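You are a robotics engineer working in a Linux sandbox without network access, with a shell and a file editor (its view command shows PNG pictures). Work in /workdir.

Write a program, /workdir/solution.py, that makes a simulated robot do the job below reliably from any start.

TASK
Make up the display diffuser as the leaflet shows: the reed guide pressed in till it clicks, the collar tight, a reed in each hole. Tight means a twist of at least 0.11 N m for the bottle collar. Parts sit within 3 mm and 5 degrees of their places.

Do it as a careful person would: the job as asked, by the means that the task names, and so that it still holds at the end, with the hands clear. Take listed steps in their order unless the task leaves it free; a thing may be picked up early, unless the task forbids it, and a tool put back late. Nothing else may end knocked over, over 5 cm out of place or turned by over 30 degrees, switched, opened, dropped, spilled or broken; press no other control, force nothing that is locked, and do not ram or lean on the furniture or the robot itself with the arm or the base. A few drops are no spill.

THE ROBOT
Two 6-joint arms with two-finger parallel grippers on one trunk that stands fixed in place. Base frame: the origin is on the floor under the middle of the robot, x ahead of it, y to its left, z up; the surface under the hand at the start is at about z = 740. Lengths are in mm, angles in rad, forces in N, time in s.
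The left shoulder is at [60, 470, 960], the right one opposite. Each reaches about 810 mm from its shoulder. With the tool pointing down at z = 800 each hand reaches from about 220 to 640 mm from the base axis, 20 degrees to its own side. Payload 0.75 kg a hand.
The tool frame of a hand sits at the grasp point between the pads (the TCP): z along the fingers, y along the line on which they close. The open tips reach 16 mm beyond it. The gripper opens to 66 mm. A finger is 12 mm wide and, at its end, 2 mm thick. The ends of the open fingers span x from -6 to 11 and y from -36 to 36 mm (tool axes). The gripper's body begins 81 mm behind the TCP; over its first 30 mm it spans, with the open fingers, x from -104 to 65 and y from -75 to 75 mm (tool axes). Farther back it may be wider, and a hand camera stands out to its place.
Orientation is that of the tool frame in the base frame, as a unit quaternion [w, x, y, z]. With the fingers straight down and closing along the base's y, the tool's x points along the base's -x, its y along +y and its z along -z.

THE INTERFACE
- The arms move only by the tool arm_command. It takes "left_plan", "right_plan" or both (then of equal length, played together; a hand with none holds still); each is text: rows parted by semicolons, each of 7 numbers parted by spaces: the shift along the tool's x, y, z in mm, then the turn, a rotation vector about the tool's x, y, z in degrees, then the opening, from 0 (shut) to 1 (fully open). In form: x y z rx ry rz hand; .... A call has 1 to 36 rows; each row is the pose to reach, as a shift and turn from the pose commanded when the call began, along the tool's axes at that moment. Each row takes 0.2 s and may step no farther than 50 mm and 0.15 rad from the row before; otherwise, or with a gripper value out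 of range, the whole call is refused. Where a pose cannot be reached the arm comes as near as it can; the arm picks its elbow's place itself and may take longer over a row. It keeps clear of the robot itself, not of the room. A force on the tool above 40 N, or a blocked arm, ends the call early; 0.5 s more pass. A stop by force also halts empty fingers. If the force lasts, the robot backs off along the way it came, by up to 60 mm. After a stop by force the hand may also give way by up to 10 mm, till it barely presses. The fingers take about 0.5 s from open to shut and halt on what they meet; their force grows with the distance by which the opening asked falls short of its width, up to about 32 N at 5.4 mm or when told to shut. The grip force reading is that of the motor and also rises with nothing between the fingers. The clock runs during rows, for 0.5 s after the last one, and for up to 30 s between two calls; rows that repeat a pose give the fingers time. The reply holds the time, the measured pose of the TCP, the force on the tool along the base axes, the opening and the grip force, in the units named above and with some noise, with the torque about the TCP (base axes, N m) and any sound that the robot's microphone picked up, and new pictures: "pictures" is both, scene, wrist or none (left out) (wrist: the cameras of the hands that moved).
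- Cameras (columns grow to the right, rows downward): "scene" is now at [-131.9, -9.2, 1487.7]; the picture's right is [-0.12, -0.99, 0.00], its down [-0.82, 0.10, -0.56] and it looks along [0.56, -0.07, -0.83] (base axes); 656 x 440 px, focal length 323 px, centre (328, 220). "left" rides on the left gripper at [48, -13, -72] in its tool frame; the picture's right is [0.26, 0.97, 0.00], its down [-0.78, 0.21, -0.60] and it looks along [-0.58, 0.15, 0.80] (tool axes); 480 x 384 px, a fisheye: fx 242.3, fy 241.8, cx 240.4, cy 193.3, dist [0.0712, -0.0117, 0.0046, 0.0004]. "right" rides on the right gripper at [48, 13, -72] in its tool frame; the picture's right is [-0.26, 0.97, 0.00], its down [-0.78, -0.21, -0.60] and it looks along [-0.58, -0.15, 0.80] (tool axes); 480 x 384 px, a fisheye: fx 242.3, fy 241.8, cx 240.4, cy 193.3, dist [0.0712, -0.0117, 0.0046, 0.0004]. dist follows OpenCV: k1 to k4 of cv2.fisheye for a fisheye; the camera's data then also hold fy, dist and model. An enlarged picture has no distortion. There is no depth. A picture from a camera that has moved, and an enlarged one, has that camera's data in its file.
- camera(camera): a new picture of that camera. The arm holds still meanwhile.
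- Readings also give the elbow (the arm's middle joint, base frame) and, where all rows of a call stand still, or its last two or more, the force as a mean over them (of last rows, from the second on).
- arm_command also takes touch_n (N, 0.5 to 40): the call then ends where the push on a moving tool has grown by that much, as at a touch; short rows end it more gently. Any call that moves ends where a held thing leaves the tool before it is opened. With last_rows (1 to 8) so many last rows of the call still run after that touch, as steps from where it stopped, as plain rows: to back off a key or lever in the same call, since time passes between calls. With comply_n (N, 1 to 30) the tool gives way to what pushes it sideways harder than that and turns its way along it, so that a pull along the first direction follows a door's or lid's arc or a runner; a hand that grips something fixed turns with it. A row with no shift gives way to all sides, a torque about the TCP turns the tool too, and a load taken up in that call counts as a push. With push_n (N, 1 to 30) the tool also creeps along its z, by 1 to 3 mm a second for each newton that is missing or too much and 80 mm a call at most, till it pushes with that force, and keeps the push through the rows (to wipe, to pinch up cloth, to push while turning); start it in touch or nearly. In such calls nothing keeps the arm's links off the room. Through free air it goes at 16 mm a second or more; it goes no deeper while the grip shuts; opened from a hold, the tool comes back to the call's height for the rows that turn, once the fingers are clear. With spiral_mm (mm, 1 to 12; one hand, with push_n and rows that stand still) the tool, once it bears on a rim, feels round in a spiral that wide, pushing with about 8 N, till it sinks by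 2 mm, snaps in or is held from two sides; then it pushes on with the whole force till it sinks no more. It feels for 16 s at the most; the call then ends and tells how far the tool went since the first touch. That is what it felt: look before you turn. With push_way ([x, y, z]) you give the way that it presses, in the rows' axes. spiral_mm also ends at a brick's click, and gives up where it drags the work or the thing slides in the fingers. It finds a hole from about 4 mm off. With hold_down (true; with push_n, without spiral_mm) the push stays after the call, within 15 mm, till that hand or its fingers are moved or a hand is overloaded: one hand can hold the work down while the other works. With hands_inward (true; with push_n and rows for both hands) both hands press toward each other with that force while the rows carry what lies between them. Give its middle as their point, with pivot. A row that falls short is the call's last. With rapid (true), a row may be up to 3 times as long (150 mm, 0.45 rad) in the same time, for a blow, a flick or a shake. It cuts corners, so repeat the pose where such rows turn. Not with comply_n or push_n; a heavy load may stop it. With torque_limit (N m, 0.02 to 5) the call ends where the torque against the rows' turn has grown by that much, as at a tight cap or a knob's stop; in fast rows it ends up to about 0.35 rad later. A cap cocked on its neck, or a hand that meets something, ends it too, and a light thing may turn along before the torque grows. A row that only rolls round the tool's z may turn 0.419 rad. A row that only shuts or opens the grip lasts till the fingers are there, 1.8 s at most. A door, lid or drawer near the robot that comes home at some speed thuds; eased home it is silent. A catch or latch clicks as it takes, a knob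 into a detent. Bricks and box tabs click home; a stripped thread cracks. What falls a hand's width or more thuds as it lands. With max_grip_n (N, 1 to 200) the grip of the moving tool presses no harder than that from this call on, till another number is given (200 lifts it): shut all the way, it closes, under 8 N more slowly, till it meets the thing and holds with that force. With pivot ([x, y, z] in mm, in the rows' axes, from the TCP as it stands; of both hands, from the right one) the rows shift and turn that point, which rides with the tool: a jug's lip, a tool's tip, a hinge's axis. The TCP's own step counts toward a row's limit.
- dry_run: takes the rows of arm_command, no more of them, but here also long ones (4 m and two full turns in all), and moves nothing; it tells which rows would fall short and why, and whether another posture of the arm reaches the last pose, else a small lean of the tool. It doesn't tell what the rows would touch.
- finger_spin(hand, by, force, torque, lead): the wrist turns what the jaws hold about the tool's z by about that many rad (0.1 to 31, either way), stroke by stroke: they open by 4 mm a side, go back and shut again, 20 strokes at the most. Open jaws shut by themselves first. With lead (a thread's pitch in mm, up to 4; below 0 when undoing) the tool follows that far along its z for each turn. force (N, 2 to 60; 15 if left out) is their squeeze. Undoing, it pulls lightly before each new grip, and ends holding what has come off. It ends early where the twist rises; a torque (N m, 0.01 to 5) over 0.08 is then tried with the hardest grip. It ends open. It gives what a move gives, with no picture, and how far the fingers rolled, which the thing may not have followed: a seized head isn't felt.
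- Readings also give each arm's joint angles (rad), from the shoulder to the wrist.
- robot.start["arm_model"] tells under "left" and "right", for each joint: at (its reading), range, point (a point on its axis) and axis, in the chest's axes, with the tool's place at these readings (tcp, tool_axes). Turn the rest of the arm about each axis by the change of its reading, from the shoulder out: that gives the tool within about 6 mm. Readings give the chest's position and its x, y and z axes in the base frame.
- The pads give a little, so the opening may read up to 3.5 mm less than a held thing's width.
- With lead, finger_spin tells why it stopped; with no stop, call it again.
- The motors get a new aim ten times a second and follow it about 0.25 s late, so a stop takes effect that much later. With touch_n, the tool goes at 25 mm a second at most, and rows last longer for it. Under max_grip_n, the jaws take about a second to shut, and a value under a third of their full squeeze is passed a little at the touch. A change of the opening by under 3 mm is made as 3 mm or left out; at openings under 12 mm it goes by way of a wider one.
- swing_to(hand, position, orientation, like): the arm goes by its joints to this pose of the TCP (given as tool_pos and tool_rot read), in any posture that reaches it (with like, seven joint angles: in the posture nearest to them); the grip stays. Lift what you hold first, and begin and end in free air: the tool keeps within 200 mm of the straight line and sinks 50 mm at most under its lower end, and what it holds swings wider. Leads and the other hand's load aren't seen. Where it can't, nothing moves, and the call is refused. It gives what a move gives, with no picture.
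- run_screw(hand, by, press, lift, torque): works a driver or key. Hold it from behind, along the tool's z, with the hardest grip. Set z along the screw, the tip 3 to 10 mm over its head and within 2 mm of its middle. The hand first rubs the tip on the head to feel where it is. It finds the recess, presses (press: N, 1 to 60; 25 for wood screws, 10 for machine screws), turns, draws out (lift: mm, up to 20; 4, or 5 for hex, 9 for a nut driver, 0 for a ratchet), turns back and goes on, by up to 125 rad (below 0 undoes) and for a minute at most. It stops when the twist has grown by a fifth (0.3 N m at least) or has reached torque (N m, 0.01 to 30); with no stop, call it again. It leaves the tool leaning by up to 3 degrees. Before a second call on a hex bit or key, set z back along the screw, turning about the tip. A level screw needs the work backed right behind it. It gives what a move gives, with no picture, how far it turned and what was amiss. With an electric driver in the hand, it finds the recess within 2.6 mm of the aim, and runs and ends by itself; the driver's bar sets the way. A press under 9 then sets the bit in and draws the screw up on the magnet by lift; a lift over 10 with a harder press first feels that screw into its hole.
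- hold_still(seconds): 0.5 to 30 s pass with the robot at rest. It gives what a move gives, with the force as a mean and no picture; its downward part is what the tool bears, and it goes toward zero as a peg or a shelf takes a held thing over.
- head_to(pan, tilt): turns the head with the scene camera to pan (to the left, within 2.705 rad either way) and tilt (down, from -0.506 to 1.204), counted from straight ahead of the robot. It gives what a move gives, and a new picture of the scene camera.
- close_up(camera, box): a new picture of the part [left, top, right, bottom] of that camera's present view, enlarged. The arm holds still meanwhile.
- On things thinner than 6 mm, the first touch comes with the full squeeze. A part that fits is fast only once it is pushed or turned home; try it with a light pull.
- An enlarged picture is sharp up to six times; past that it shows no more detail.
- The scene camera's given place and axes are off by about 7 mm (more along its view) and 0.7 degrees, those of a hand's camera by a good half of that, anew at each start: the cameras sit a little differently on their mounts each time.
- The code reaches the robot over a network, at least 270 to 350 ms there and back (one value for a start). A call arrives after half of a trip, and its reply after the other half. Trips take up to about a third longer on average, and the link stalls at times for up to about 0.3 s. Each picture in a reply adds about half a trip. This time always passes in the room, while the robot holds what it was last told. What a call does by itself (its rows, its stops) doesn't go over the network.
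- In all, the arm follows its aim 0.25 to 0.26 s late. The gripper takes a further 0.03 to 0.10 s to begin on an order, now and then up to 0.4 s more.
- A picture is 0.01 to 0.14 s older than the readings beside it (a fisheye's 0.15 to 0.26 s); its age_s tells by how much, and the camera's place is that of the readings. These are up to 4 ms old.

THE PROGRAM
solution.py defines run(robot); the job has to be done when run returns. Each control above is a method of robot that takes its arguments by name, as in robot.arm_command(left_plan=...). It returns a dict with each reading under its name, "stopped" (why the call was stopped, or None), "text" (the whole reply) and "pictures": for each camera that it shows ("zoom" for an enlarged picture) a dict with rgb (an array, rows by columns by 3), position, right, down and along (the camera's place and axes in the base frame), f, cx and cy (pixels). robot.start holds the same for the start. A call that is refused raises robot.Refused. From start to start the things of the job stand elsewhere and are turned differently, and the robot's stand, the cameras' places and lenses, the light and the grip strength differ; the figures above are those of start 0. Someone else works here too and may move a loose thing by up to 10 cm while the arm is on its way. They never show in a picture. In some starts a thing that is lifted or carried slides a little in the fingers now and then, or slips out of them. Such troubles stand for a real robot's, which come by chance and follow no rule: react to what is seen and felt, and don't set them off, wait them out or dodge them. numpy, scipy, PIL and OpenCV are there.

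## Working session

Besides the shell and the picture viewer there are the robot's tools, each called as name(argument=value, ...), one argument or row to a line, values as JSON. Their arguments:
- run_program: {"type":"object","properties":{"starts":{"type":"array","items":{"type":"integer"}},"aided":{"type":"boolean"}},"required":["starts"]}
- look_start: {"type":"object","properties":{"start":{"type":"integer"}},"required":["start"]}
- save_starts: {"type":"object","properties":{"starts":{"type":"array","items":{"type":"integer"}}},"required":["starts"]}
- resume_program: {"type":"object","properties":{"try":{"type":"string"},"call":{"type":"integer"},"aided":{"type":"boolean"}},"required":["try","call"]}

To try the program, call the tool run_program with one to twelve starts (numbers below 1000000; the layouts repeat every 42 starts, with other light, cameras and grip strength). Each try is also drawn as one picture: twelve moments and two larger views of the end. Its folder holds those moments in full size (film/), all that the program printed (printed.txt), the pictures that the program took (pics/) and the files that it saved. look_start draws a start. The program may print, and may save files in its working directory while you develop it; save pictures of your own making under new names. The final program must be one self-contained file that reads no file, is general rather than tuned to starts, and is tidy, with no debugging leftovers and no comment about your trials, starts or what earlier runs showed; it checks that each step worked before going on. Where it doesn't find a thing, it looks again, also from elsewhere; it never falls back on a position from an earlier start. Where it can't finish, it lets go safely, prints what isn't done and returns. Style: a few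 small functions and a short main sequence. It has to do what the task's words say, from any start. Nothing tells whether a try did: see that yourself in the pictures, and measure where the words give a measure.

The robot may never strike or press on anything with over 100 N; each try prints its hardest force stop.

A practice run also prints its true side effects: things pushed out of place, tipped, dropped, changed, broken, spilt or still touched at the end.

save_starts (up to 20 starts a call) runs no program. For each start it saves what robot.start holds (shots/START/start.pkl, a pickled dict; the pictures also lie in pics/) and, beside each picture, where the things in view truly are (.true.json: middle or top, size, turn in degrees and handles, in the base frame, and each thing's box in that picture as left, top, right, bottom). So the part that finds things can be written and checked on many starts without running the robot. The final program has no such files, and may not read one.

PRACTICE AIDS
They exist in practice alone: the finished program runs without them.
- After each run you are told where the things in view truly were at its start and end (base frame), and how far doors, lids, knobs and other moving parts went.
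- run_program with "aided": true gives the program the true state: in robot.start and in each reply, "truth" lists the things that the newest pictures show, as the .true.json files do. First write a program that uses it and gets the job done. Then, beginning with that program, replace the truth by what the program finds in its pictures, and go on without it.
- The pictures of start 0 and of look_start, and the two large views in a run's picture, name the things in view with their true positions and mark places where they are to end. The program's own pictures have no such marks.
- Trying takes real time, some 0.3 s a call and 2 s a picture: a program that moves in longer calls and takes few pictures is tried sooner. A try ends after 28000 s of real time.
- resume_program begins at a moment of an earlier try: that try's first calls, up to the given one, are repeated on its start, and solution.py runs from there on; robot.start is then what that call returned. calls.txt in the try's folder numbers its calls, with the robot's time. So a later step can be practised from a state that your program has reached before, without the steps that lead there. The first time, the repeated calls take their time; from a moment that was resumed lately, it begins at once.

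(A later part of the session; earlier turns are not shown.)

run_program(
  starts=[6,1,7,13,2,8,14,16,0,3,11,17],
  aided=true,
)

```text
start 6: the program ran to its end; ended at 1334 s after 742 calls; force stops 0; side effects: none; picture: runs/030_start6/film.png
truly, at the start (base frame, mm): diffuser bottle middle [445.0, 164.0, 788.0], turned -14.0 degrees; diffuser reed middle [286.0, -190.0, 762.0], turned -180.0 degrees; diffuser reed middle [308.0, -190.0, 762.0], turned -180.0 degrees; diffuser reed middle [330.0, -190.0, 762.0], turned -180.0 degrees; diffuser reed middle [352.0, -190.0, 762.0], turned -180.0 degrees; diffuser reed middle [374.0, -190.0, 762.0], turned -180.0 degrees; reed guide middle [346.0, 123.0, 756.0], turned -29.0 degrees; bottle collar middle [270.0, 216.0, 761.0], turned -71.0 degrees; teak plinth middle [340.0, 20.0, 761.0], turned -90.0 degrees; diffuser parts board middle [330.0, 0.0, 751.0], turned -90.0 degrees; diffuser leaflet middle [658.0, -79.0, 873.0], turned -76.0 degrees
truly, at the end (base frame, mm): diffuser bottle middle [337.0, 21.0, 798.0], turned -107.0 degrees; diffuser reed middle [328.0, 18.0, 860.0], turned 61.0 degrees; diffuser reed middle [336.0, 11.0, 860.0], turned 59.0 degrees; diffuser reed middle [335.0, 30.0, 860.0], turned 59.0 degrees; diffuser reed middle [345.0, 18.0, 860.0], turned 58.0 degrees; diffuser reed middle [343.0, 28.0, 860.0], turned 58.0 degrees; reed guide middle [337.0, 21.0, 842.0], turned 166.0 degrees; bottle collar middle [337.0, 21.0, 840.0], turned -5.0 degrees
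t=1334 calls 742 survey 88; bottle 106; guide 133; collar 278; reed 114; reed 91; reed 83; reed 92; reed 87

start 1: the program ran to its end; ended at 1243 s after 693 calls; force stops 0; side effects: none; picture: runs/030_start1/film.png
truly, at the start (base frame, mm): diffuser bottle middle [510.0, 252.0, 792.0], turned -125.0 degrees; diffuser reed middle [386.0, -90.0, 762.0], turned -180.0 degrees; diffuser reed middle [408.0, -90.0, 762.0], turned -180.0 degrees; diffuser reed middle [430.0, -90.0, 762.0], turned -180.0 degrees; diffuser reed middle [452.0, -90.0, 762.0], turned -180.0 degrees; diffuser reed middle [474.0, -90.0, 762.0], turned -180.0 degrees; reed guide middle [322.0, 303.0, 748.0], turned 48.0 degrees; bottle collar middle [406.0, 330.0, 761.0], turned 76.0 degrees; teak plinth middle [440.0, 120.0, 761.0], turned -90.0 degrees; diffuser parts board middle [430.0, 100.0, 751.0], turned -90.0 degrees
truly, at the end (base frame, mm): diffuser bottle middle [437.0, 122.0, 798.0], turned -168.0 degrees; diffuser reed middle [436.0, 113.0, 860.0], turned 56.0 degrees; diffuser reed middle [428.0, 119.0, 860.0], turned 57.0 degrees; diffuser reed middle [445.0, 115.0, 860.0], turned 58.0 degrees; diffuser reed middle [434.0, 129.0, 860.0], turned 57.0 degrees; diffuser reed middle [441.0, 127.0, 860.0], turned 57.0 degrees; reed guide middle [437.0, 122.0, 842.0], turned 22.0 degrees; bottle collar middle [437.0, 122.0, 840.0], turned -141.0 degrees
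t=1243 calls 693 survey 82; bottle 72; guide 124; collar 249; reed 119; reed 86; reed 88; reed 84; reed 82

start 7: the program ran to its end; ended at 1406 s after 764 calls; force stops 0; side effects: none; picture: runs/030_start7/film.png
truly, at the start (base frame, mm): diffuser bottle middle [445.0, -67.0, 788.0], turned 100.0 degrees; diffuser reed middle [286.0, -290.0, 762.0], turned 180.0 degrees; diffuser reed middle [308.0, -290.0, 762.0], turned 180.0 degrees; diffuser reed middle [330.0, -290.0, 762.0], turned 180.0 degrees; diffuser reed middle [352.0, -290.0, 762.0], turned 180.0 degrees; diffuser reed middle [374.0, -290.0, 762.0], turned 180.0 degrees; reed guide middle [243.0, -181.0, 756.0], turned 2.0 degrees; bottle collar middle [200.0, 127.0, 752.0], turned -98.0 degrees; teak plinth middle [340.0, -80.0, 761.0], turned -90.0 degrees; diffuser parts board middle [330.0, -100.0, 751.0], turned -90.0 degrees; diffuser leaflet middle [646.0, -133.0, 873.0], turned -97.0 degrees
truly, at the end (base frame, mm): diffuser bottle middle [340.0, -81.0, 798.0], turned -138.0 degrees; diffuser reed middle [330.0, -81.0, 860.0], turned 55.0 degrees; diffuser reed middle [340.0, -88.0, 860.0], turned 54.0 degrees; diffuser reed middle [335.0, -74.0, 860.0], turned 55.0 degrees; diffuser reed middle [349.0, -85.0, 860.0], turned 54.0 degrees; diffuser reed middle [347.0, -77.0, 860.0], turned 55.0 degrees; reed guide middle [340.0, -81.0, 842.0], turned 168.0 degrees; bottle collar middle [340.0, -81.0, 840.0], turned 112.0 degrees
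t=1405 calls 764 survey 96; bottle 105; guide 137; collar 348; reed 120; reed 84; reed 93; reed 86; reed 91

start 13: the program ran to its end; ended at 1520 s after 826 calls; force stops 0; side effects: none; picture: runs/030_start13/film.png
truly, at the start (base frame, mm): diffuser bottle middle [480.0, 100.0, 792.0], turned 55.0 degrees; diffuser reed middle [386.0, -290.0, 762.0], turned -180.0 degrees; diffuser reed middle [408.0, -290.0, 762.0], turned -180.0 degrees; diffuser reed middle [430.0, -290.0, 762.0], turned -180.0 degrees; diffuser reed middle [452.0, -290.0, 762.0], turned -180.0 degrees; diffuser reed middle [474.0, -290.0, 762.0], turned -180.0 degrees; reed guide middle [540.0, -10.0, 747.0], turned 133.0 degrees; bottle collar middle [397.0, 141.0, 761.0], turned 130.0 degrees; teak plinth middle [440.0, -80.0, 761.0], turned -90.0 degrees; diffuser parts board middle [430.0, -100.0, 751.0], turned -90.0 degrees; diffuser leaflet middle [758.0, -103.0, 873.0], turned -86.0 degrees
truly, at the end (base frame, mm): diffuser bottle middle [436.0, -82.0, 798.0], turned 96.0 degrees; diffuser reed middle [426.0, -82.0, 860.0], turned 47.0 degrees; diffuser reed middle [437.0, -89.0, 860.0], turned 46.0 degrees; diffuser reed middle [429.0, -75.0, 860.0], turned 47.0 degrees; diffuser reed middle [445.0, -84.0, 860.0], turned 45.0 degrees; diffuser reed middle [443.0, -76.0, 860.0], turned 46.0 degrees; reed guide middle [436.0, -82.0, 842.0], turned -41.0 degrees; bottle collar middle [436.0, -82.0, 840.0], turned 75.0 degrees
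t=1520 calls 826 survey 112; bottle 106; guide 254; collar 342; reed 111; reed 80; reed 87; reed 92; reed 80

start 2: the program ran to its end; ended at 2147 s after 1126 calls; force stops 0; side effects: none; picture: runs/030_start2/film.png
truly, at the start (base frame, mm): diffuser bottle middle [553.0, 191.0, 792.0], turned 45.0 degrees; diffuser reed middle [436.0, -190.0, 762.0], turned -180.0 degrees; diffuser reed middle [458.0, -190.0, 762.0], turned -180.0 degrees; diffuser reed middle [480.0, -190.0, 762.0], turned -180.0 degrees; diffuser reed middle [502.0, -190.0, 762.0], turned -180.0 degrees; diffuser reed middle [524.0, -190.0, 762.0], turned -180.0 degrees; reed guide middle [413.0, 182.0, 756.0], turned -132.0 degrees; bottle collar middle [429.0, 244.0, 761.0], turned -18.0 degrees; teak plinth middle [490.0, 20.0, 761.0], turned -90.0 degrees; diffuser parts board middle [480.0, 0.0, 751.0], turned -90.0 degrees
truly, at the end (base frame, mm): diffuser bottle middle [482.0, 30.0, 798.0], turned 4.0 degrees; diffuser reed middle [485.0, 37.0, 860.0], turned 51.0 degrees; diffuser reed middle [491.0, 28.0, 860.0], turned 51.0 degrees; diffuser reed middle [478.0, 36.0, 860.0], turned 54.0 degrees; diffuser reed middle [484.0, 21.0, 860.0], turned 50.0 degrees; diffuser reed middle [477.0, 26.0, 860.0], turned 50.0 degrees; reed guide middle [482.0, 30.0, 842.0], turned -166.0 degrees; bottle collar middle [482.0, 30.0, 840.0], turned 39.0 degrees
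t417 Setback: the reed guide is no longer where it was
t629 Setback: the collar has slipped out of the fingers
t799 Setback: the collar has slipped out of the fingers
t1757 Setback: the fingers have not got the reed
t1995 Setback: the reed is no longer where it was
t=2146 calls 1126 survey 89; bottle 75; guide 186; collar 933; reed 118; reed 87; reed 163; reed 87; reed 146

start 8: the program ran to its end; ended at 1716 s after 924 calls; force stops 0; side effects: none; picture: runs/030_start8/film.png
truly, at the start (base frame, mm): diffuser bottle middle [421.0, 158.0, 792.0], turned -121.0 degrees; diffuser reed middle [286.0, -240.0, 762.0], turned -180.0 degrees; diffuser reed middle [308.0, -240.0, 762.0], turned -180.0 degrees; diffuser reed middle [330.0, -240.0, 762.0], turned -180.0 degrees; diffuser reed middle [352.0, -240.0, 762.0], turned -180.0 degrees; diffuser reed middle [374.0, -240.0, 762.0], turned -180.0 degrees; reed guide middle [468.0, -45.0, 748.0], turned -30.0 degrees; bottle collar middle [189.0, 170.0, 752.0], turned -91.0 degrees; teak plinth middle [340.0, -30.0, 761.0], turned -90.0 degrees; diffuser parts board middle [330.0, -50.0, 751.0], turned -90.0 degrees
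truly, at the end (base frame, mm): diffuser bottle middle [337.0, -37.0, 798.0], turned -153.0 degrees; diffuser reed middle [332.0, -44.0, 860.0], turned 57.0 degrees; diffuser reed middle [330.0, -31.0, 860.0], turned 58.0 degrees; diffuser reed middle [342.0, -45.0, 860.0], turned 57.0 degrees; diffuser reed middle [341.0, -27.0, 860.0], turned 58.0 degrees; diffuser reed middle [346.0, -34.0, 860.0], turned 56.0 degrees; reed guide middle [337.0, -37.0, 842.0], turned 62.0 degrees; bottle collar middle [337.0, -37.0, 840.0], turned 53.0 degrees
t=1716 calls 924 survey 102; bottle 163; guide 265; collar 404; reed 128; reed 89; reed 96; reed 83; reed 126

start 14: the program ran to its end; ended at 1636 s after 919 calls; force stops 0; side effects: none; picture: runs/030_start14/film.png
truly, at the start (base frame, mm): diffuser bottle middle [557.0, 217.0, 792.0], turned -102.0 degrees; diffuser reed middle [436.0, -140.0, 762.0], turned 180.0 degrees; diffuser reed middle [458.0, -140.0, 762.0], turned 180.0 degrees; diffuser reed middle [480.0, -140.0, 762.0], turned 180.0 degrees; diffuser reed middle [502.0, -140.0, 762.0], turned 180.0 degrees; diffuser reed middle [524.0, -140.0, 762.0], turned 180.0 degrees; reed guide middle [595.0, -31.0, 754.0], turned -80.0 degrees; bottle collar middle [333.0, 300.0, 752.0], turned 119.0 degrees; teak plinth middle [490.0, 70.0, 761.0], turned -90.0 degrees; diffuser parts board middle [480.0, 50.0, 751.0], turned -90.0 degrees
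truly, at the end (base frame, mm): diffuser bottle middle [484.0, 73.0, 798.0], turned -135.0 degrees; diffuser reed middle [491.0, 80.0, 860.0], turned 51.0 degrees; diffuser reed middle [493.0, 72.0, 860.0], turned 51.0 degrees; diffuser reed middle [478.0, 80.0, 860.0], turned 53.0 degrees; diffuser reed middle [478.0, 71.0, 860.0], turned 53.0 degrees; diffuser reed middle [484.0, 67.0, 860.0], turned 51.0 degrees; reed guide middle [484.0, 73.0, 842.0], turned 108.0 degrees; bottle collar middle [484.0, 73.0, 840.0], turned 169.0 degrees
t=1636 calls 919 survey 90; bottle 113; guide 331; collar 384; reed 114; reed 81; reed 88; reed 84; reed 98

start 16: the program ran to its end; ended at 1436 s after 828 calls; force stops 0; side effects: none; picture: runs/030_start16/film.png
truly, at the start (base frame, mm): diffuser bottle middle [495.0, 244.0, 788.0], turned 82.0 degrees; diffuser reed middle [336.0, -140.0, 762.0], turned 180.0 degrees; diffuser reed middle [358.0, -140.0, 762.0], turned 180.0 degrees; diffuser reed middle [380.0, -140.0, 762.0], turned 180.0 degrees; diffuser reed middle [402.0, -140.0, 762.0], turned 180.0 degrees; diffuser reed middle [424.0, -140.0, 762.0], turned 180.0 degrees; reed guide middle [418.0, 252.0, 756.0], turned 31.0 degrees; bottle collar middle [335.0, 264.0, 761.0], turned 65.0 degrees; teak plinth middle [390.0, 70.0, 761.0], turned -90.0 degrees; diffuser parts board middle [380.0, 50.0, 751.0], turned -90.0 degrees; diffuser leaflet middle [728.0, -49.0, 873.0], turned -75.0 degrees
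truly, at the end (base frame, mm): diffuser bottle middle [388.0, 70.0, 798.0], turned -156.0 degrees; diffuser reed middle [394.0, 74.0, 860.0], turned 58.0 degrees; diffuser reed middle [397.0, 67.0, 860.0], turned 57.0 degrees; diffuser reed middle [386.0, 77.0, 860.0], turned 58.0 degrees; diffuser reed middle [378.0, 71.0, 860.0], turned 58.0 degrees; diffuser reed middle [388.0, 61.0, 860.0], turned 57.0 degrees; reed guide middle [388.0, 70.0, 842.0], turned -118.0 degrees; bottle collar middle [388.0, 70.0, 840.0], turned -11.0 degrees
t440 Setback: the reed guide is no longer where it was
t902 Setback: the collar is stuck before it is down
t=1436 calls 828 survey 82; bottle 140; guide 172; collar 374; reed 102; reed 100; reed 76; reed 82; reed 81

start 0: the program ran to its end; ended at 1446 s after 792 calls; force stops 0; side effects: none; picture: runs/030_start0/film.png
truly, at the start (base frame, mm): diffuser bottle middle [420.0, 200.0, 792.0], turned -90.0 degrees; diffuser reed middle [336.0, -140.0, 762.0], turned -180.0 degrees; diffuser reed middle [358.0, -140.0, 762.0], turned -180.0 degrees; diffuser reed middle [380.0, -140.0, 762.0], turned -180.0 degrees; diffuser reed middle [402.0, -140.0, 762.0], turned -180.0 degrees; diffuser reed middle [424.0, -140.0, 762.0], turned -180.0 degrees; reed guide middle [355.0, 200.0, 756.0], turned -56.0 degrees; bottle collar middle [411.0, 271.0, 761.0], turned 16.0 degrees; diffuser parts board middle [380.0, 50.0, 751.0], turned -90.0 degrees; teak plinth middle [390.0, 70.0, 761.0], turned -90.0 degrees
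truly, at the end (base frame, mm): diffuser bottle middle [389.0, 69.0, 798.0], turned -138.0 degrees; diffuser reed middle [383.0, 67.0, 860.0], turned 59.0 degrees; diffuser reed middle [393.0, 60.0, 860.0], turned 58.0 degrees; diffuser reed middle [385.0, 74.0, 860.0], turned 59.0 degrees; diffuser reed middle [399.0, 70.0, 860.0], turned 58.0 degrees; diffuser reed middle [394.0, 77.0, 860.0], turned 58.0 degrees; reed guide middle [389.0, 69.0, 842.0], turned 121.0 degrees; bottle collar middle [389.0, 69.0, 840.0], turned 99.0 degrees
t600 Setback: the collar does not sit straight on the bottle
t=1446 calls 792 survey 85; bottle 86; guide 116; collar 463; reed 116; reed 85; reed 83; reed 88; reed 83

start 3: the program ran to its end; ended at 1325 s after 771 calls; force stops 0; side effects: none; picture: runs/030_start3/film.png
truly, at the start (base frame, mm): diffuser bottle middle [406.0, 212.0, 792.0], turned 91.0 degrees; diffuser reed middle [286.0, -140.0, 762.0], turned -180.0 degrees; diffuser reed middle [308.0, -140.0, 762.0], turned -180.0 degrees; diffuser reed middle [330.0, -140.0, 762.0], turned -180.0 degrees; diffuser reed middle [352.0, -140.0, 762.0], turned -180.0 degrees; diffuser reed middle [374.0, -140.0, 762.0], turned -180.0 degrees; reed guide middle [330.0, 189.0, 756.0], turned -34.0 degrees; bottle collar middle [223.0, 264.0, 758.0], turned -68.0 degrees; teak plinth middle [340.0, 70.0, 761.0], turned -90.0 degrees; diffuser parts board middle [330.0, 50.0, 751.0], turned -90.0 degrees; diffuser leaflet middle [682.0, -47.0, 873.0], turned -97.0 degrees
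truly, at the end (base frame, mm): diffuser bottle middle [335.0, 73.0, 798.0], turned -70.0 degrees; diffuser reed middle [340.0, 79.0, 860.0], turned 61.0 degrees; diffuser reed middle [333.0, 81.0, 860.0], turned 63.0 degrees; diffuser reed middle [342.0, 68.0, 860.0], turned 61.0 degrees; diffuser reed middle [329.0, 75.0, 860.0], turned 62.0 degrees; diffuser reed middle [335.0, 65.0, 860.0], turned 62.0 degrees; reed guide middle [335.0, 73.0, 842.0], turned 164.0 degrees; bottle collar middle [335.0, 73.0, 840.0], turned 86.0 degrees
t=1325 calls 771 survey 102; bottle 106; guide 110; collar 291; reed 141; reed 82; reed 84; reed 88; reed 82

start 11: the program ran to its end; ended at 1420 s after 760 calls; force stops 0; side effects: none; picture: runs/030_start11/film.png
truly, at the start (base frame, mm): diffuser bottle middle [420.0, 110.0, 792.0], turned -76.0 degrees; diffuser reed middle [286.0, -240.0, 762.0], turned -180.0 degrees; diffuser reed middle [308.0, -240.0, 762.0], turned -180.0 degrees; diffuser reed middle [330.0, -240.0, 762.0], turned -180.0 degrees; diffuser reed middle [352.0, -240.0, 762.0], turned -180.0 degrees; diffuser reed middle [374.0, -240.0, 762.0], turned -180.0 degrees; reed guide middle [310.0, 86.0, 756.0], turned -117.0 degrees; bottle collar middle [330.0, 195.0, 761.0], turned -90.0 degrees; teak plinth middle [340.0, -30.0, 761.0], turned -90.0 degrees; diffuser parts board middle [330.0, -50.0, 751.0], turned -90.0 degrees; diffuser leaflet middle [644.0, -55.0, 873.0], turned -83.0 degrees
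truly, at the end (base frame, mm): diffuser bottle middle [339.0, -32.0, 798.0], turned -45.0 degrees; diffuser reed middle [343.0, -26.0, 860.0], turned 58.0 degrees; diffuser reed middle [348.0, -31.0, 860.0], turned 57.0 degrees; diffuser reed middle [341.0, -42.0, 860.0], turned 57.0 degrees; diffuser reed middle [330.0, -35.0, 860.0], turned 57.0 degrees; diffuser reed middle [335.0, -26.0, 860.0], turned 57.0 degrees; reed guide middle [339.0, -32.0, 842.0], turned -95.0 degrees; bottle collar middle [339.0, -32.0, 840.0], turned 115.0 degrees
t=1420 calls 760 survey 96; bottle 107; guide 137; collar 355; reed 120; reed 86; reed 92; reed 97; reed 89

start 17: the program ran to its end; ended at 1308 s after 714 calls; force stops 0; side effects: none; picture: runs/030_start17/film.png
truly, at the start (base frame, mm): diffuser bottle middle [421.0, 77.0, 792.0], turned 91.0 degrees; diffuser reed middle [336.0, -290.0, 762.0], turned -180.0 degrees; diffuser reed middle [358.0, -290.0, 762.0], turned -180.0 degrees; diffuser reed middle [380.0, -290.0, 762.0], turned -180.0 degrees; diffuser reed middle [402.0, -290.0, 762.0], turned -180.0 degrees; diffuser reed middle [424.0, -290.0, 762.0], turned -180.0 degrees; reed guide middle [297.0, -200.0, 756.0], turned -128.0 degrees; bottle collar middle [300.0, 131.0, 761.0], turned 167.0 degrees; teak plinth middle [390.0, -80.0, 761.0], turned -90.0 degrees; diffuser parts board middle [380.0, -100.0, 751.0], turned -90.0 degrees
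truly, at the end (base frame, mm): diffuser bottle middle [387.0, -84.0, 798.0], turned 126.0 degrees; diffuser reed middle [384.0, -93.0, 860.0], turned 50.0 degrees; diffuser reed middle [379.0, -84.0, 860.0], turned 53.0 degrees; diffuser reed middle [391.0, -90.0, 860.0], turned 49.0 degrees; diffuser reed middle [389.0, -75.0, 860.0], turned 51.0 degrees; diffuser reed middle [394.0, -81.0, 860.0], turned 49.0 degrees; reed guide middle [387.0, -84.0, 842.0], turned -141.0 degrees; bottle collar middle [387.0, -84.0, 840.0], turned 19.0 degrees
t=1308 calls 714 survey 83; bottle 122; guide 117; collar 258; reed 132; reed 90; reed 96; reed 79; reed 85
```

```bash
cd /workdir; cat dev/tr.sh; dev/tr.sh 030_start2 520 860 190
```

```text
#!/bin/bash
# tr.sh RUN t0 t1 [width]
awk -v a=$2 -v b=$3 '$2>=a && $2<=b' /workdir/runs/$1/trace.txt | grep -v "travel(\|^.\{12\} *grip(\|= anchored\|best_stroke(\|anchored(\| feel(\|= locate\|KEPT" | sed 's/, collar@\[[^]]*\] tilt [0-9.]*, z/ z/; s/  */ /g; s/ [0-9.]*s$//' | cut -c1-${4:-170}
 237 521.1 fit misplacement 1 bottle@[490.5 19.1 799. ] tilt 0.0 m3.6 s0.75 n188 d [-0.4 -0.1 -0. ] TRUE [490.0, 19.0, 798.0] tilt 0 yaw 47.0
 237 521.1 fit misplacement 1 plinth@[490.7 19.8 755.7] tilt 0.0 m2.2 s0.82 n79 d [ 0.6 0. -0.3] TRUE [490.0, 20.0, 761.0] tilt 0 yaw -90.0
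 237 521.1 fit misplacement 1 bottle@[490.1 19.2 799. ] tilt 0.0 m3.8 s0.82 n167 d [-0.4 0.1 -0. ] TRUE [490.0, 19.0, 798.0] tilt 0 yaw 47.0
 237 521.1 fit search_again 2 reed guide@[490.7 19.8 866.4] tilt 0.8 m1.9 s0.88 n48 d [-0.2 0.3 0.2] TRUE [491.0, 20.0, 866.0] tilt 1 yaw -123.0
 237 521.1 fit search_again 2 reed guide@[490.7 19.8 866.4] tilt 0.9 m2.1 s0.90 n49 d [-0.2 0.4 0.2] TRUE [491.0, 20.0, 866.0] tilt 1 yaw -123.0
 237 521.1 fit search_again 2 reed guide@[490.8 19.7 866.2] tilt 0.6 m2.0 s0.90 n48 d [ 0.1 -0.1 -0.2] TRUE [491.0, 20.0, 866.0] tilt 1 yaw -123.0
 238 525.3 poise left tries 1 miss [ 0.33 0.01 -0. ] F [0.7 0.3 1.5] q [-0.81 0.79 1.02 -0.03 0.95 0.14]
 241 527.3 fit misplacement 1 bottle@[490.5 19.2 799. ] tilt 0.0 m2.7 s0.69 n144 d [0.1 0. 0. ] TRUE [490.0, 19.0, 798.0] tilt 0 yaw 47.0
 241 527.3 fit misplacement 1 plinth@[490.2 19.5 756.1] tilt 0.0 m2.2 s0.82 n78 d [ 0.1 -0.3 0.1] TRUE [490.0, 20.0, 761.0] tilt 0 yaw -90.0
 241 527.3 fit misplacement 1 bottle@[490.1 19.2 799. ] tilt 0.0 m3.0 s0.78 n153 d [-0.4 0.1 -0. ] TRUE [490.0, 19.0, 798.0] tilt 0 yaw 47.0
 241 527.3 fit search_again 2 reed guide@[489.6 21.1 848.2] tilt 36.6 m1.8 s0.69 n51 d [-1.5 1.4 -5.3] TRUE [491.0, 19.0, 852.0] tilt 1 yaw -123.0
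 241 527.3 fit search_again 2 reed guide@[491.2 19.7 853.3] tilt 0.4 m2.4 s0.90 n50 d [ 0.1 -0. -0.1] TRUE [491.0, 19.0, 852.0] tilt 1 yaw -123.0
 241 527.3 fit search_again 2 reed guide@[489.5 21.4 848.4] tilt 36.5 m1.9 s0.71 n51 d [-0.1 0.4 0.3] TRUE [491.0, 19.0, 852.0] tilt 1 yaw -123.0
 244 536.0 poise left tries 3 miss [-0.21 -0.11 -0.24] F [-0.7 0.2 0. ] q [-0.81 0.79 1.02 -0.03 0.95 0.13]
 254 547.0 went [ 0.48 -0.46 -8.92] F [-1.1 1.5 6.1] w 27.7
 254 547.0 let_go(left)
 257 551.5 press_home(left, bottle@[490.5 19.2 799. ] tilt 0.0)
 260 556.5 height_on(left, reed guide, bottle@[490.5 19.2 799. ] tilt 0.0, 44.50)
 263 558.5 fit misplacement 1 bottle@[490.7 18.9 799. ] tilt 0.0 m2.3 s0.65 n141 d [ 0.2 -0.3 -0. ] TRUE [491.0, 19.0, 798.0] tilt 0 yaw 47.0
 263 558.5 fit misplacement 1 plinth@[491.1 19.6 756. ] tilt 0.0 m2.0 s0.91 n69 d [0.7 0. 0. ] TRUE [490.0, 20.0, 761.0] tilt 0 yaw -90.0
 263 558.5 fit misplacement 1 bottle@[490.2 19. 799. ] tilt 0.0 m2.9 s0.78 n135 d [-0.5 0.1 -0. ] TRUE [491.0, 19.0, 798.0] tilt 0 yaw 47.0
 263 558.5 fit search_again 2 reed guide@[490.7 18.6 843.6] tilt 0.0 m7.2 s0.85 n151 d [ 0. -0.3 0.1] TRUE [491.0, 18.0, 843.0] tilt 0 yaw -123.0
 263 558.5 fit search_again 2 reed guide@[490.8 18.6 843.6] tilt 0.1 m7.4 s0.86 n151 d [ 0.1 -0.3 0.1] TRUE [491.0, 18.0, 843.0] tilt 0 yaw -123.0
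 263 558.5 fit search_again 2 reed guide@[490.7 18.6 843.6] tilt 0.1 m7.3 s0.85 n151 d [ 0. -0. -0.] TRUE [491.0, 18.0, 843.0] tilt 0 yaw -123.0
 263 558.5 = height_on 44.59
 266 566.4 poise left tries 2 miss [-0.57 -0.11 -1.9 ] F [ 1.3 -0.2 0.9] q [-0.83 0.77 1.05 0.02 0.89 -0.03]
 271 571.8 went [-0.06 -0.44 -4.16] F [ 1.5 -1.3 2.8] w 0.0
 272 572.9 bear [490.42 18.16 867.88] F [-2.9 3.3 5.3] 
 273 574.0 bear [490.27 18.47 867.89] F [-2.1 3.4 7.2] 
 274 575.1 bear [489.99 18.73 867.71] F [-2.5 3.6 8.5] 
 275 576.2 bear [490.18 18.82 867.5 ] F [-1.1 0.5 10.5] 
 276 577.3 bear [490.4 18.45 867.25] F [-3.3 2. 13.8] 
 277 578.4 bear [490.68 18.15 867.16] F [-4.5 2.9 15.4] 
 278 579.4 bear [490.6 18.64 866.88] F [-2.7 2.8 16.5] 
 279 580.5 bear [490.64 18.52 866.88] F [-3.3 2.2 18. ] 
 280 581.6 !! arm_command heard: snap
 280 581.6 bear [490.63 18.7 866.17] F [-1.2 -0.3 20.8] snap
 283 586.1 height_on(left, reed guide, bottle@[490.7 18.9 799. ] tilt 0.0, 43.50)
 286 588.0 fit misplacement 1 bottle@[490.5 19.4 799. ] tilt 0.0 m2.6 s0.69 n138 d [-0.2 0.5 -0. ] TRUE [490.0, 19.0, 798.0] tilt 0 yaw 47.0
 286 588.0 fit misplacement 1 plinth@[490.7 19.8 756. ] tilt 0.0 m1.9 s0.91 n67 d [ 0.5 -0.2 -0. ] TRUE [490.0, 20.0, 761.0] tilt 0 yaw -90.0
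 286 588.0 fit misplacement 1 bottle@[490.1 19.7 799. ] tilt 0.0 m2.8 s0.78 n131 d [-0.5 0.3 -0. ] TRUE [490.0, 19.0, 798.0] tilt 0 yaw 47.0
 286 588.0 fit search_again 2 reed guide@[490.5 19.3 842.3] tilt 0.0 m7.4 s0.87 n150 d [-0. -0.1 -0.2] TRUE [490.0, 19.0, 842.0] tilt 0 yaw -123.0
 286 588.0 fit search_again 2 reed guide@[490.5 19.3 842.3] tilt 0.2 m7.6 s0.87 n150 d [-0. -0.1 -0.2] TRUE [490.0, 19.0, 842.0] tilt 0 yaw -123.0
 286 588.0 fit search_again 2 reed guide@[490.5 19.3 842.3] tilt 0.0 m7.4 s0.88 n150 d [ 0. -0. -0.] TRUE [490.0, 19.0, 842.0] tilt 0 yaw -123.0
 286 588.0 = height_on 43.31
 286 588.0 STEP screw_collar
 286 588.0 locate(collar)
 286 588.0 fetch(collar, [472.5 -2.6 846.5], 0.45)
 286 588.0 locate(collar)
 286 588.0 take(pick(left cost 1.0 lean 20 grip 2.0), collar@[428.2 244.7 761.9] tilt 0.9 m6.2 s0.79 n192)
 292 604.1 fit take 1 collar@[428. 243.6 761.1] tilt 0.2 m6.2 s0.80 n181 d [-0.1 -1.2 -0.9] TRUE [429.0, 244.0, 761.0] tilt 0 yaw -18.0
 292 604.1 clasp(left, collar@[428. 243.6 761.1] tilt 0.2 m6.2 s0.80 n181 z[ 0.05 -0.33 -0.94])
 295 609.7 poise left tries 1 miss [ 0.21 0.65 -0.75] F [-2.2 1.1 2.2] q [-0.42 0.48 1.96 -0.54 0.54 1.44]
 299 614.0 went [ 0.01 -1.6 -5.59] F [-2.9 1.8 2. ] w 56.9
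 302 619.4 check_grip(left)
 304 620.8 fit search_again 1 collar@[426.1 255.2 797.8] tilt 0.9 m4.6 s0.82 n136 d [ 1.5 -1.2 0.8] TRUE [427.0, 256.0, 798.0] tilt 1 yaw -18.0
 304 620.8 fit search_again 1 collar@[426.1 255.2 797.8] tilt 0.9 m4.6 s0.84 n136 d [ 1.5 -1.2 0.8] TRUE [427.0, 256.0, 798.0] tilt 1 yaw -18.0
 304 620.8 fit search_again 1 collar@[426.1 255.2 797.8] tilt 0.9 m4.6 s0.83 n136 d [0. 0. 0.] TRUE [427.0, 256.0, 798.0] tilt 1 yaw -18.0
 304 620.8 = check_grip True
 304 620.8 = fetch left
 304 620.8 lower_into(left, bottle@[490.5 19.4 799. ] tilt 0.0, 51.00, 16, 5)
 305 627.2 !! arm_command stopped in row 19 (left hand): the held thing left the tool; the commanded pose is now the measured one heard: thud | stopped in row 19 (left hand): the held thing 
 306 629.0 xx travel Setback the collar has slipped out of the fingers
 306 629.0 xx lower_into Setback the collar has slipped out of the fingers
 306 629.0 PRINT Setback: the collar has slipped out of the fingers
 306 629.0 recover()
 312 641.3 fit fitted 1 plinth@[490.5 19.8 756. ] tilt 0.1 m3.4 s0.99 n87 d [ 0.3 -0.2 -0. ]
 312 641.3 locate(collar)
 312 641.3 inspect(collar@[463.9 197.4 761. ] tilt 0.0)
 318 655.9 fit make_out 1 collar@[478.7 202.1 765.1] tilt 4.8 m-2.2 s0.02 n192 d [14.8 4.8 4.1] TRUE [525.0, 229.0, 761.0] tilt 180 yaw -127.0
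 318 655.9 fit make_out 1 collar@[478.4 214.8 774.6] tilt 118.2 m0.2 s0.20 n117 d [ 0.1 2.9 -0. ] TRUE [525.0, 229.0, 761.0] tilt 180 yaw -127.0
 318 655.9 fit make_out 1 reed guide@[464.4 197.8 759.5] tilt 19.4 m-0.9 s0.00 n40 d [ 0.2 -2.2 0.2] TRUE [491.0, 19.0, 842.0] tilt 0 yaw -123.0
 318 655.9 fit make_out 1 collar@[484.9 214.9 763.9] tilt 5.4 m-1.9 s0.06 n192 d [0.9 3. 2.9] TRUE [525.0, 229.0, 761.0] tilt 180 yaw -127.0
 324 668.4 guesses([], collar, 10) -> [collar@[525.1 229. 761. ] tilt 178.3 m3.8 s0.91 n130, collar@[ 240.3 -430.1 763.4] tilt 117.4 m2.7 s0.68 n117, collar@[ 253.7 -306.9 762.5] tilt 118.2 
 324 668.4 inspect(collar@[525.1 229. 761. ] tilt 178.3 m3.8 s0.91 n130)
 329 684.0 fit make_out 1 collar@[524.7 229.1 758.1] tilt 178.8 m4.8 s0.61 n150 d [-0.4 0. -2.9] TRUE [525.0, 229.0, 761.0] tilt 180 yaw -127.0
 329 684.0 fit make_out 1 collar@[524. 229.1 760.6] tilt 179.2 m4.7 s0.61 n148 d [-0. 0. -0.] TRUE [525.0, 229.0, 761.0] tilt 180 yaw -127.0
 329 684.0 fit make_out 1 reed guide@[519. 230.5 768. ] tilt 163.8 m3.8 s0.43 n183 d [-0. 0. 0.] TRUE [491.0, 19.0, 842.0] tilt 0 yaw -123.0
 329 684.0 fit make_out 1 collar@[516.3 229.7 775.9] tilt 3.4 m1.8 s0.22 n193 d [-2.5 -0.9 -2.8] TRUE [525.0, 229.0, 761.0] tilt 180 yaw -127.0
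 329 684.0 = inspect collar@[524.7 229.1 758.1] tilt 178.8 m4.8 s0.61 n150
 329 684.0 fetch(collar, [472.9 -2.8 846.5], 0.45)
 329 684.0 locate(collar)
 329 684.0 take(pick(left cost 2.5 lean -130 grip -4.0), collar@[524.7 229.1 758.1] tilt 178.8 m4.8 s0.61 n150)
 336 702.3 fit take 1 collar@[521.2 228.8 761.5] tilt 178.2 m4.3 s0.46 n115 d [-3.5 -0.3 3.4] TRUE [525.0, 229.0, 761.0] tilt 180 yaw -127.0
 336 702.3 clasp(left, collar@[521.2 228.8 761.5] tilt 178.2 m4.3 s0.46 n115 z[ 0.64 -0.38 -0.67])
 341 713.0 poise left tries 3 miss [-0.27 0.18 0.36] F [-2.7 0.5 3.3] q [-0.47 0.59 2.07 0.16 -0.39 -0.09]
 345 717.3 went [ 3.51 -1.98 -4.6 ] F [-3.5 2. 2.7] w 56.9
 348 722.7 check_grip(left)
 350 724.1 fit search_again 1 collar@[499.1 240.8 782.5] tilt 176.7 m3.2 s0.44 n98 d [ 6.2 -3.7 -0.8] TRUE [498.0, 244.0, 784.0] tilt 180 yaw -127.0
 350 724.1 fit search_again 1 collar@[494.6 243.6 783.3] tilt 177.5 m3.8 s0.59 n92 d [ 1.6 -0.9 0. ] TRUE [498.0, 244.0, 784.0] tilt 180 yaw -127.0
 350 724.1 fit search_again 1 collar@[498.3 241.8 782.6] tilt 177.8 m3.8 s0.64 n97 d [-0.8 1. 0.2] TRUE [498.0, 244.0, 784.0] tilt 180 yaw -127.0
 350 724.1 = check_grip True
 350 724.1 put_down(left, left)
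 355 742.8 poise left tries 1 miss [-0.09 -1.02 0.4 ] F [-5.6 2.3 1.1] q [-0.3 0.87 1.29 -0.6 1.36 -0.83]
 362 750.3 went [ 0.4 -0.01 -6.7 ] F [-2.8 2.3 5.9] w 40.3
 362 750.3 let_go(left)
 365 754.7 locate(collar)
 365 754.7 inspect(collar@[460.3 219. 770.8] tilt 90.0)
 371 766.2 fit make_out 1 collar@[462.7 217.9 768.5] tilt 89.8 m3.4 s0.75 n124 d [ 2.4 -1.1 -2.3] TRUE [463.0, 218.0, 770.0] tilt 90 yaw -46.0
 371 766.2 fit make_out 1 collar@[462.7 217.9 768.5] tilt 89.8 m3.4 s0.81 n128 d [ 0. -0. -0.] TRUE [463.0, 218.0, 770.0] tilt 90 yaw -46.0
 371 766.2 fit make_out 1 reed guide@[462.5 211.7 756.4] tilt 85.5 m2.3 s0.56 n124 d [ 2.4 -2. -3.1] TRUE [491.0, 19.0, 842.0] tilt 0 yaw -123.0
 371 766.2 fit make_out 1 collar@[457.9 219. 792.5] tilt 9.5 m-0.2 s0.20 n194 d [ 3.8 -1.4 -4. ] TRUE [463.0, 218.0, 770.0] tilt 90 yaw -46.0
 371 766.2 = inspect collar@[462.7 217.9 768.5] tilt 89.8 m3.4 s0.81 n128
 371 766.2 take(pick(left cost 1.0 lean 50 grip 2.0), collar@[462.7 217.9 768.5] tilt 89.8 m3.4 s0.81 n128)
 377 782.2 fit take 1 collar@[462. 216. 769.6] tilt 89.7 m4.6 s0.88 n144 d [-0.7 -1.9 1. ] TRUE [463.0, 218.0, 770.0] tilt 90 yaw -46.0
 377 782.2 clasp(left, collar@[462. 216. 769.6] tilt 89.7 m4.6 s0.88 n144 z[ 0.46 0.44 -0.77])
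 380 787.8 poise left tries 1 miss [-0.02 -0.83 -0.13] F [-1.4 1.3 1.8] q [-0.88 0.73 1.61 0.84 1.01 0.98]
 384 792.4 went [ 1.56 2.72 -5.14] F [-2.5 1.6 1.7] w 57.1
 387 797.5 !! arm_command stopped in row 4 (left hand): the held thing left the tool; the commanded pose is now the measured one stopped in row 4 (left hand): the held thing left the tool; t
 388 799.4 xx take Setback the collar has slipped out of the fingers
 388 799.4 xx fetch Setback the collar has slipped out of the fingers
 388 799.4 PRINT Setback: the collar has slipped out of the fingers
 388 799.4 recover()
 395 816.0 fit fitted 1 plinth@[490.5 19.8 756. ] tilt 0.1 m3.4 s0.98 n87 d [ 0. -0. -0.]
 395 816.0 locate(collar)
 395 816.0 inspect(collar@[443. 199.4 761. ] tilt 0.0)
 401 829.8 fit make_out 1 collar@[440.8 200.5 760. ] tilt 3.8 m-1.5 s0.08 n192 d [-2.2 1.1 -1. ] TRUE [417.0, 176.0, 761.0] tilt 180 yaw -60.0
 401 829.8 fit make_out 1 collar@[419.6 181.6 767.6] tilt 140.3 m0.7 s0.20 n133 d [-4.9 -2.9 -1.4] TRUE [417.0, 176.0, 761.0] tilt 180 yaw -60.0
 401 829.8 fit make_out 1 reed guide@[428.1 181.1 758.2] tilt 105.8 m0.6 s0.27 n165 d [ 1.4 -3.1 -6.1] TRUE [491.0, 19.0, 842.0] tilt 0 yaw -123.0
 401 829.8 fit make_out 1 collar@[424.3 179.5 757. ] tilt 9.6 m-0.5 s0.20 n189 d [-1.8 -3.6 -4. ] TRUE [417.0, 176.0, 761.0] tilt 180 yaw -60.0
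 407 842.0 guesses([], collar, 10) -> [collar@[417.8 176.8 760.1] tilt 178.9 m4.0 s0.89 n132, collar@[ 253.4 -318.7 763.1] tilt 118.2 m2.7 s0.76 n108, collar@[ 253.6 -454.9 762.8] tilt 118.2
 407 842.0 inspect(collar@[417.8 176.8 760.1] tilt 178.9 m4.0 s0.89 n132)
 412 857.0 fit make_out 1 collar@[416.9 176.1 759.1] tilt 177.7 m4.6 s0.55 n146 d [-0.9 -0.6 -1. ] TRUE [417.0, 176.0, 761.0] tilt 180 yaw -60.0
 412 857.0 fit make_out 1 collar@[416.3 176.1 760.6] tilt 178.8 m4.9 s0.59 n148 d [-0.6 -0. 1.5] TRUE [417.0, 176.0, 761.0] tilt 180 yaw -60.0
 412 857.0 fit make_out 1 reed guide@[411.2 177.7 767.7] tilt 157.6 m3.4 s0.49 n191 d [-1. -0. 2.6] TRUE [491.0, 19.0, 842.0] tilt 0 yaw -123.0
 412 857.0 fit make_out 1 collar@[408.5 176.9 776.1] tilt 3.1 m1.4 s0.18 n193 d [-3.1 -0.8 -1.3] TRUE [417.0, 176.0, 761.0] tilt 180 yaw -60.0
 412 857.0 = inspect collar@[416.3 176.1 760.6] tilt 178.8 m4.9 s0.59 n148
 412 857.0 fetch(collar, [472.9 -2.9 846.5], 0.45)
 412 857.0 locate(collar)
 412 857.0 take(pick(left cost 1.7 lean 140 grip 2.0), collar@[416.3 176.1 760.6] tilt 178.8 m4.9 s0.59 n148)
```

```bash
cd /workdir; grep -n "twists\|height_on\|Setback" runs/030_start16/trace.txt | cut -c1-200 | sed -n 1,70p
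```

```text
138: 210  424.4 height_on(left, bottle, plinth@[390.2  70.  756. ] tilt 0.0, 43.00)
147: 213  426.2 = height_on 42.49
159: 219  440.4  xx take Setback the reed guide is no longer where it was
160: 219  440.4 xx fetch Setback the reed guide is no longer where it was
161: 219  440.4 PRINT Setback: the reed guide is no longer where it was
230: 292  569.9  height_on(left, reed guide, bottle@[390.   69.7 799. ] tilt 0.0, 44.50)
239: 295  571.7  = height_on 44.72
254: 315  596.4 height_on(left, reed guide, bottle@[390.1  69.6 799. ] tilt 0.0, 43.50)
263: 318  598.1 = height_on 43.80
310: 373  690.7 twists [0.15, 0.06, 0.05, 0.06] drag 0.06 F [-2.   2.3  4.5]
318: 380  707.2  height_on(left, collar, bottle@[389.6  69.3 799. ] tilt 0.0, 49.85)
327: 383  708.9  = height_on 48.66
335: 409  749.3  twists [0.1, 0.11, 0.1, 0.1, 0.13, 0.11, 0.08, 0.09, 0.09, 0.11, 0.09, 0.09] drag 0.06 F [ 1.1 -2.8 17.3]
342: 415  763.8  height_on(left, collar, bottle@[388.7  68.9 799. ] tilt 0.0, 45.32)
351: 418  765.5  = height_on 46.36
359: 443  803.4  twists [0.09, 0.13, 0.12, 0.09, 0.09, 0.09, 0.1, 0.13, 0.1, 0.07, 0.07, 0.04] drag 0.06 F [ 0.4 -1.  16.9]
366: 449  818.1  height_on(left, collar, bottle@[388.5  70.3 799. ] tilt 0.0, 42.49)
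375: 452  820.0  = height_on 45.52
383: 476  856.1  twists [0.06, 0.08, 0.12, 0.16, 0.14, 0.1, 0.12, 0.1, 0.13, 0.13, 0.07, 0.1] drag 0.06 F [ 2.  -2.3 17.4]
390: 482  870.8  height_on(left, collar, bottle@[388.  71. 799.] tilt 0.0, 43.17)
399: 485  872.5  = height_on 42.99
407: 501  896.4  twists [0.11, 0.21, 0.32, 0.36] drag 0.06 F [ 0.1 -1.2 15.9]
412: 504  900.4  height_on(left, collar, bottle@[388.   71.4 799. ] tilt 0.0, 42.15)
421: 507  902.2  = height_on 44.38
422: 507  902.2 xx tighten Setback the collar is stuck before it is down
423: 507  902.2 PRINT Setback: the collar is stuck before it is down
443: 524  945.2  height_on(left, collar, bottle@[389.3  70.7 799. ] tilt 0.0, 41.71)
452: 527  947.0  = height_on 42.13
460: 541  966.6  twists [0.34, 0.32, 0.27] drag 0.06 F [ 0.7 -1.7 16.1]
465: 544  970.6  height_on(left, collar, bottle@[387.9  70.6 799. ] tilt 0.0, 41.66)
474: 547  972.4  = height_on 42.71
```

```bash
cd /workdir; dev/tr.sh 030_start16 815 975 190 | grep "fit search_again\|height_on\|twists"; echo; dev/tr.sh 030_start0 560 660 190
```

```text
 449 818.1 height_on(left, collar, bottle@[388.5 70.3 799. ] tilt 0.0, 42.49)
 452 820.0 fit search_again 2 collar@[387.3 70.7 843.5] tilt 0.5 m6.1 s0.65 n256 d [-0.7 -0.2 2. ] TRUE [388.0, 71.0, 843.0] tilt 0 yaw 62.0
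 452 820.0 fit search_again 2 collar@[387.4 70.6 844.5] tilt 0.4 m6.6 s0.64 n252 d [-0.6 -0.4 3. ] TRUE [388.0, 71.0, 843.0] tilt 0 yaw 62.0
 452 820.0 fit search_again 2 collar@[387.2 70.8 843.3] tilt 0.2 m6.1 s0.69 n259 d [-0.1 0.1 -0.2] TRUE [388.0, 71.0, 843.0] tilt 0 yaw 62.0
 452 820.0 = height_on 45.52
 476 856.1 twists [0.06, 0.08, 0.12, 0.16, 0.14, 0.1, 0.12, 0.1, 0.13, 0.13, 0.07, 0.1] drag 0.06 F [ 2. -2.3 17.4]
 482 870.8 height_on(left, collar, bottle@[388. 71. 799.] tilt 0.0, 43.17)
 485 872.5 fit search_again 2 collar@[387.6 71.1 842. ] tilt 0.6 m6.7 s0.72 n265 d [-0.4 -0.3 -0.2] TRUE [388.0, 71.0, 840.0] tilt 0 yaw 147.0
 485 872.5 fit search_again 2 collar@[387.6 71.2 842. ] tilt 0.5 m7.1 s0.72 n266 d [-0.5 -0.2 -0.2] TRUE [388.0, 71.0, 840.0] tilt 0 yaw 147.0
 485 872.5 fit search_again 2 collar@[387.6 71.2 842. ] tilt 0.5 m6.8 s0.71 n266 d [0. 0. 0.] TRUE [388.0, 71.0, 840.0] tilt 0 yaw 147.0
 485 872.5 = height_on 42.99
 501 896.4 twists [0.11, 0.21, 0.32, 0.36] drag 0.06 F [ 0.1 -1.2 15.9]
 504 900.4 height_on(left, collar, bottle@[388. 71.4 799. ] tilt 0.0, 42.15)
 507 902.2 fit search_again 2 collar@[386.1 70.3 843.1] tilt 0.9 m7.4 s0.54 n371 d [-1.8 -0.2 2. ] TRUE [388.0, 70.0, 840.0] tilt 0 yaw 57.0
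 507 902.2 fit search_again 2 collar@[385.9 70.2 843.4] tilt 0.8 m7.6 s0.57 n371 d [-2. -0.3 2.2] TRUE [388.0, 70.0, 840.0] tilt 0 yaw 57.0
 507 902.2 fit search_again 2 collar@[385.9 70.3 843.4] tilt 0.9 m7.5 s0.55 n371 d [-0.2 -0. 0.3] TRUE [388.0, 70.0, 840.0] tilt 0 yaw 57.0
 507 902.2 = height_on 44.38
 524 945.2 height_on(left, collar, bottle@[389.3 70.7 799. ] tilt 0.0, 41.71)
 527 947.0 fit search_again 2 collar@[387.6 70.3 841.1] tilt 0.5 m7.5 s0.68 n259 d [-0.3 -0.3 0.4] TRUE [388.0, 70.0, 840.0] tilt 0 yaw 57.0
 527 947.0 fit search_again 2 collar@[387.6 70.3 841.1] tilt 0.4 m7.5 s0.68 n259 d [-0.3 -0.3 0.4] TRUE [388.0, 70.0, 840.0] tilt 0 yaw 57.0
 527 947.0 fit search_again 2 collar@[387.6 70.3 841.2] tilt 0.4 m7.6 s0.68 n259 d [ 0. -0. 0.] TRUE [388.0, 70.0, 840.0] tilt 0 yaw 57.0
 527 947.0 = height_on 42.13
 541 966.6 twists [0.34, 0.32, 0.27] drag 0.06 F [ 0.7 -1.7 16.1]
 544 970.6 height_on(left, collar, bottle@[387.9 70.6 799. ] tilt 0.0, 41.66)
 547 972.4 fit search_again 2 collar@[387.4 70.4 841.6] tilt 0.2 m8.1 s0.58 n372 d [-0.5 -0.1 0.9] TRUE [388.0, 70.0, 840.0] tilt 0 yaw -11.0
 547 972.4 fit search_again 2 collar@[387.3 70.4 841.7] tilt 0.4 m8.4 s0.60 n372 d [-0.5 -0.1 1. ] TRUE [388.0, 70.0, 840.0] tilt 0 yaw -11.0
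 547 972.4 fit search_again 2 collar@[387.5 70.5 841.5] tilt 0.3 m8.2 s0.58 n372 d [ 0.1 0. -0.2] TRUE [388.0, 70.0, 840.0] tilt 0 yaw -11.0
 547 972.4 = height_on 42.71

 298 572.6 went [ 0.56 -1.08 -12.16] F [ 2. -1.2 10.5] w 39.5
 298 572.6 twist(left, 10, 2.50)
 304 581.3 = twist False
 304 581.3 twists [0.14, 0.12, 0.11, 0.11] drag 0.11499999999999999 F [-4.2 4.9 9.9]
 304 581.3 let_go(left)
 307 585.6 tighten(left, bottle@[390.3 69.9 799. ] tilt 0.0)
 307 585.6 = best_stroke [4.80 z[ 0. 0. -1.]]
 311 598.5 height_on(left, collar, bottle@[390.3 69.9 799. ] tilt 0.0, 54.83)
 314 600.5 fit misplacement 1 bottle@[389.8 69.3 799. ] tilt 0.0 m2.1 s0.65 n118 d [-0.5 -0.6 -0. ] TRUE [390.0, 69.0, 798.0] tilt 0 yaw -76.0
 314 600.5 fit misplacement 1 plinth@[390.1 69.7 755.6] tilt 0.0 m2.6 s0.97 n70 d [-0.1 1.1 -0.4] TRUE [390.0, 69.0, 761.0] tilt 0 yaw -90.0
 314 600.5 fit misplacement 1 bottle@[389.5 67.3 799. ] tilt 0.0 m1.6 s0.65 n77 d [-0.3 -1.9 -0. ] TRUE [390.0, 69.0, 798.0] tilt 0 yaw -76.0
 314 600.5 fit search_again 2 collar@[392.1 74.8 853.7] tilt 23.4 m4.7 s0.62 n235 d [ 2.3 5.6 -0.1] TRUE [392.0, 74.0, 852.0] tilt 23 yaw -169.0
 314 600.5 fit search_again 2 collar@[391.6 72.4 855.7] tilt 4.6 m1.7 s0.40 n241 d [1.8 3.1 1.9] TRUE [392.0, 74.0, 852.0] tilt 23 yaw -169.0
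 314 600.5 fit search_again 2 collar@[392. 75.2 853.2] tilt 23.0 m4.6 s0.62 n239 d [-0. 0.3 -0.6] TRUE [392.0, 74.0, 852.0] tilt 23 yaw -169.0
 314 600.5 xx height_on Setback the collar does not sit straight on the bottle
 314 600.5 xx tighten Setback the collar does not sit straight on the bottle
 314 600.5 PRINT Setback: the collar does not sit straight on the bottle
 314 600.5 recover()
 321 618.7 fit fitted 1 plinth@[390.2 68.9 756. ] tilt 0.0 m4.0 s0.85 n109 d [ 0. 0.3 -0. ]
 321 618.7 locate(collar)
 321 618.7 inspect(collar@[389.7 68.1 853.8] tilt 0.5)
 327 633.8 fit make_out 1 collar@[396.7 77.1 846.4] tilt 5.8 m3.8 s0.38 n193 d [ 7. 9. -7.4] TRUE [392.0, 74.0, 852.0] tilt 23 yaw -169.0
 327 633.8 fit make_out 1 collar@[392.6 75.2 852.5] tilt 22.7 m6.1 s0.84 n197 d [ 0. -0. 0.] TRUE [392.0, 74.0, 852.0] tilt 23 yaw -169.0
 327 633.8 fit make_out 1 reed guide@[395.4 79.6 863.4] tilt 125.1 m3.2 s0.39 n180 d [-1.5 1.3 7.1] TRUE [390.0, 69.0, 842.0] tilt 0 yaw -177.0
 327 633.8 fit make_out 1 collar@[387.8 79.2 865.2] tilt 3.8 m2.0 s0.31 n192 d [-0.3 1.1 -5.8] TRUE [392.0, 74.0, 852.0] tilt 23 yaw -169.0
 327 633.8 = inspect collar@[392.6 75.2 852.5] tilt 22.7 m6.1 s0.84 n197
 327 633.8 fetch(collar, [395.8 69.6 846.5], 0.45)
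 327 633.8 locate(collar)
 327 633.8 take(pick(left cost 1.2 lean 0 grip 2.0), collar@[392.6 75.2 852.5] tilt 22.7 m6.1 s0.84 n197)
 333 647.7 fit take 1 collar@[392.3 75.5 852.9] tilt 22.8 m6.1 s0.83 n194 d [-0.3 0.2 0.4] TRUE [392.0, 74.0, 852.0] tilt 23 yaw -169.0
 333 647.7 clasp(left, collar@[392.3 75.5 852.9] tilt 22.8 m6.1 s0.83 n194 z[-0.17 -0.35 -0.92])
 336 653.3 poise left tries 1 miss [0.02 0.59 1.37] F [ 1.1 -0.4 2.2] q [-0.73 0.6 1.39 -0.37 1.11 -1.64]
 339 656.8 went [-1.09 -1.02 -5.34] F [-0.5 0.2 1.5] w 56.5
```

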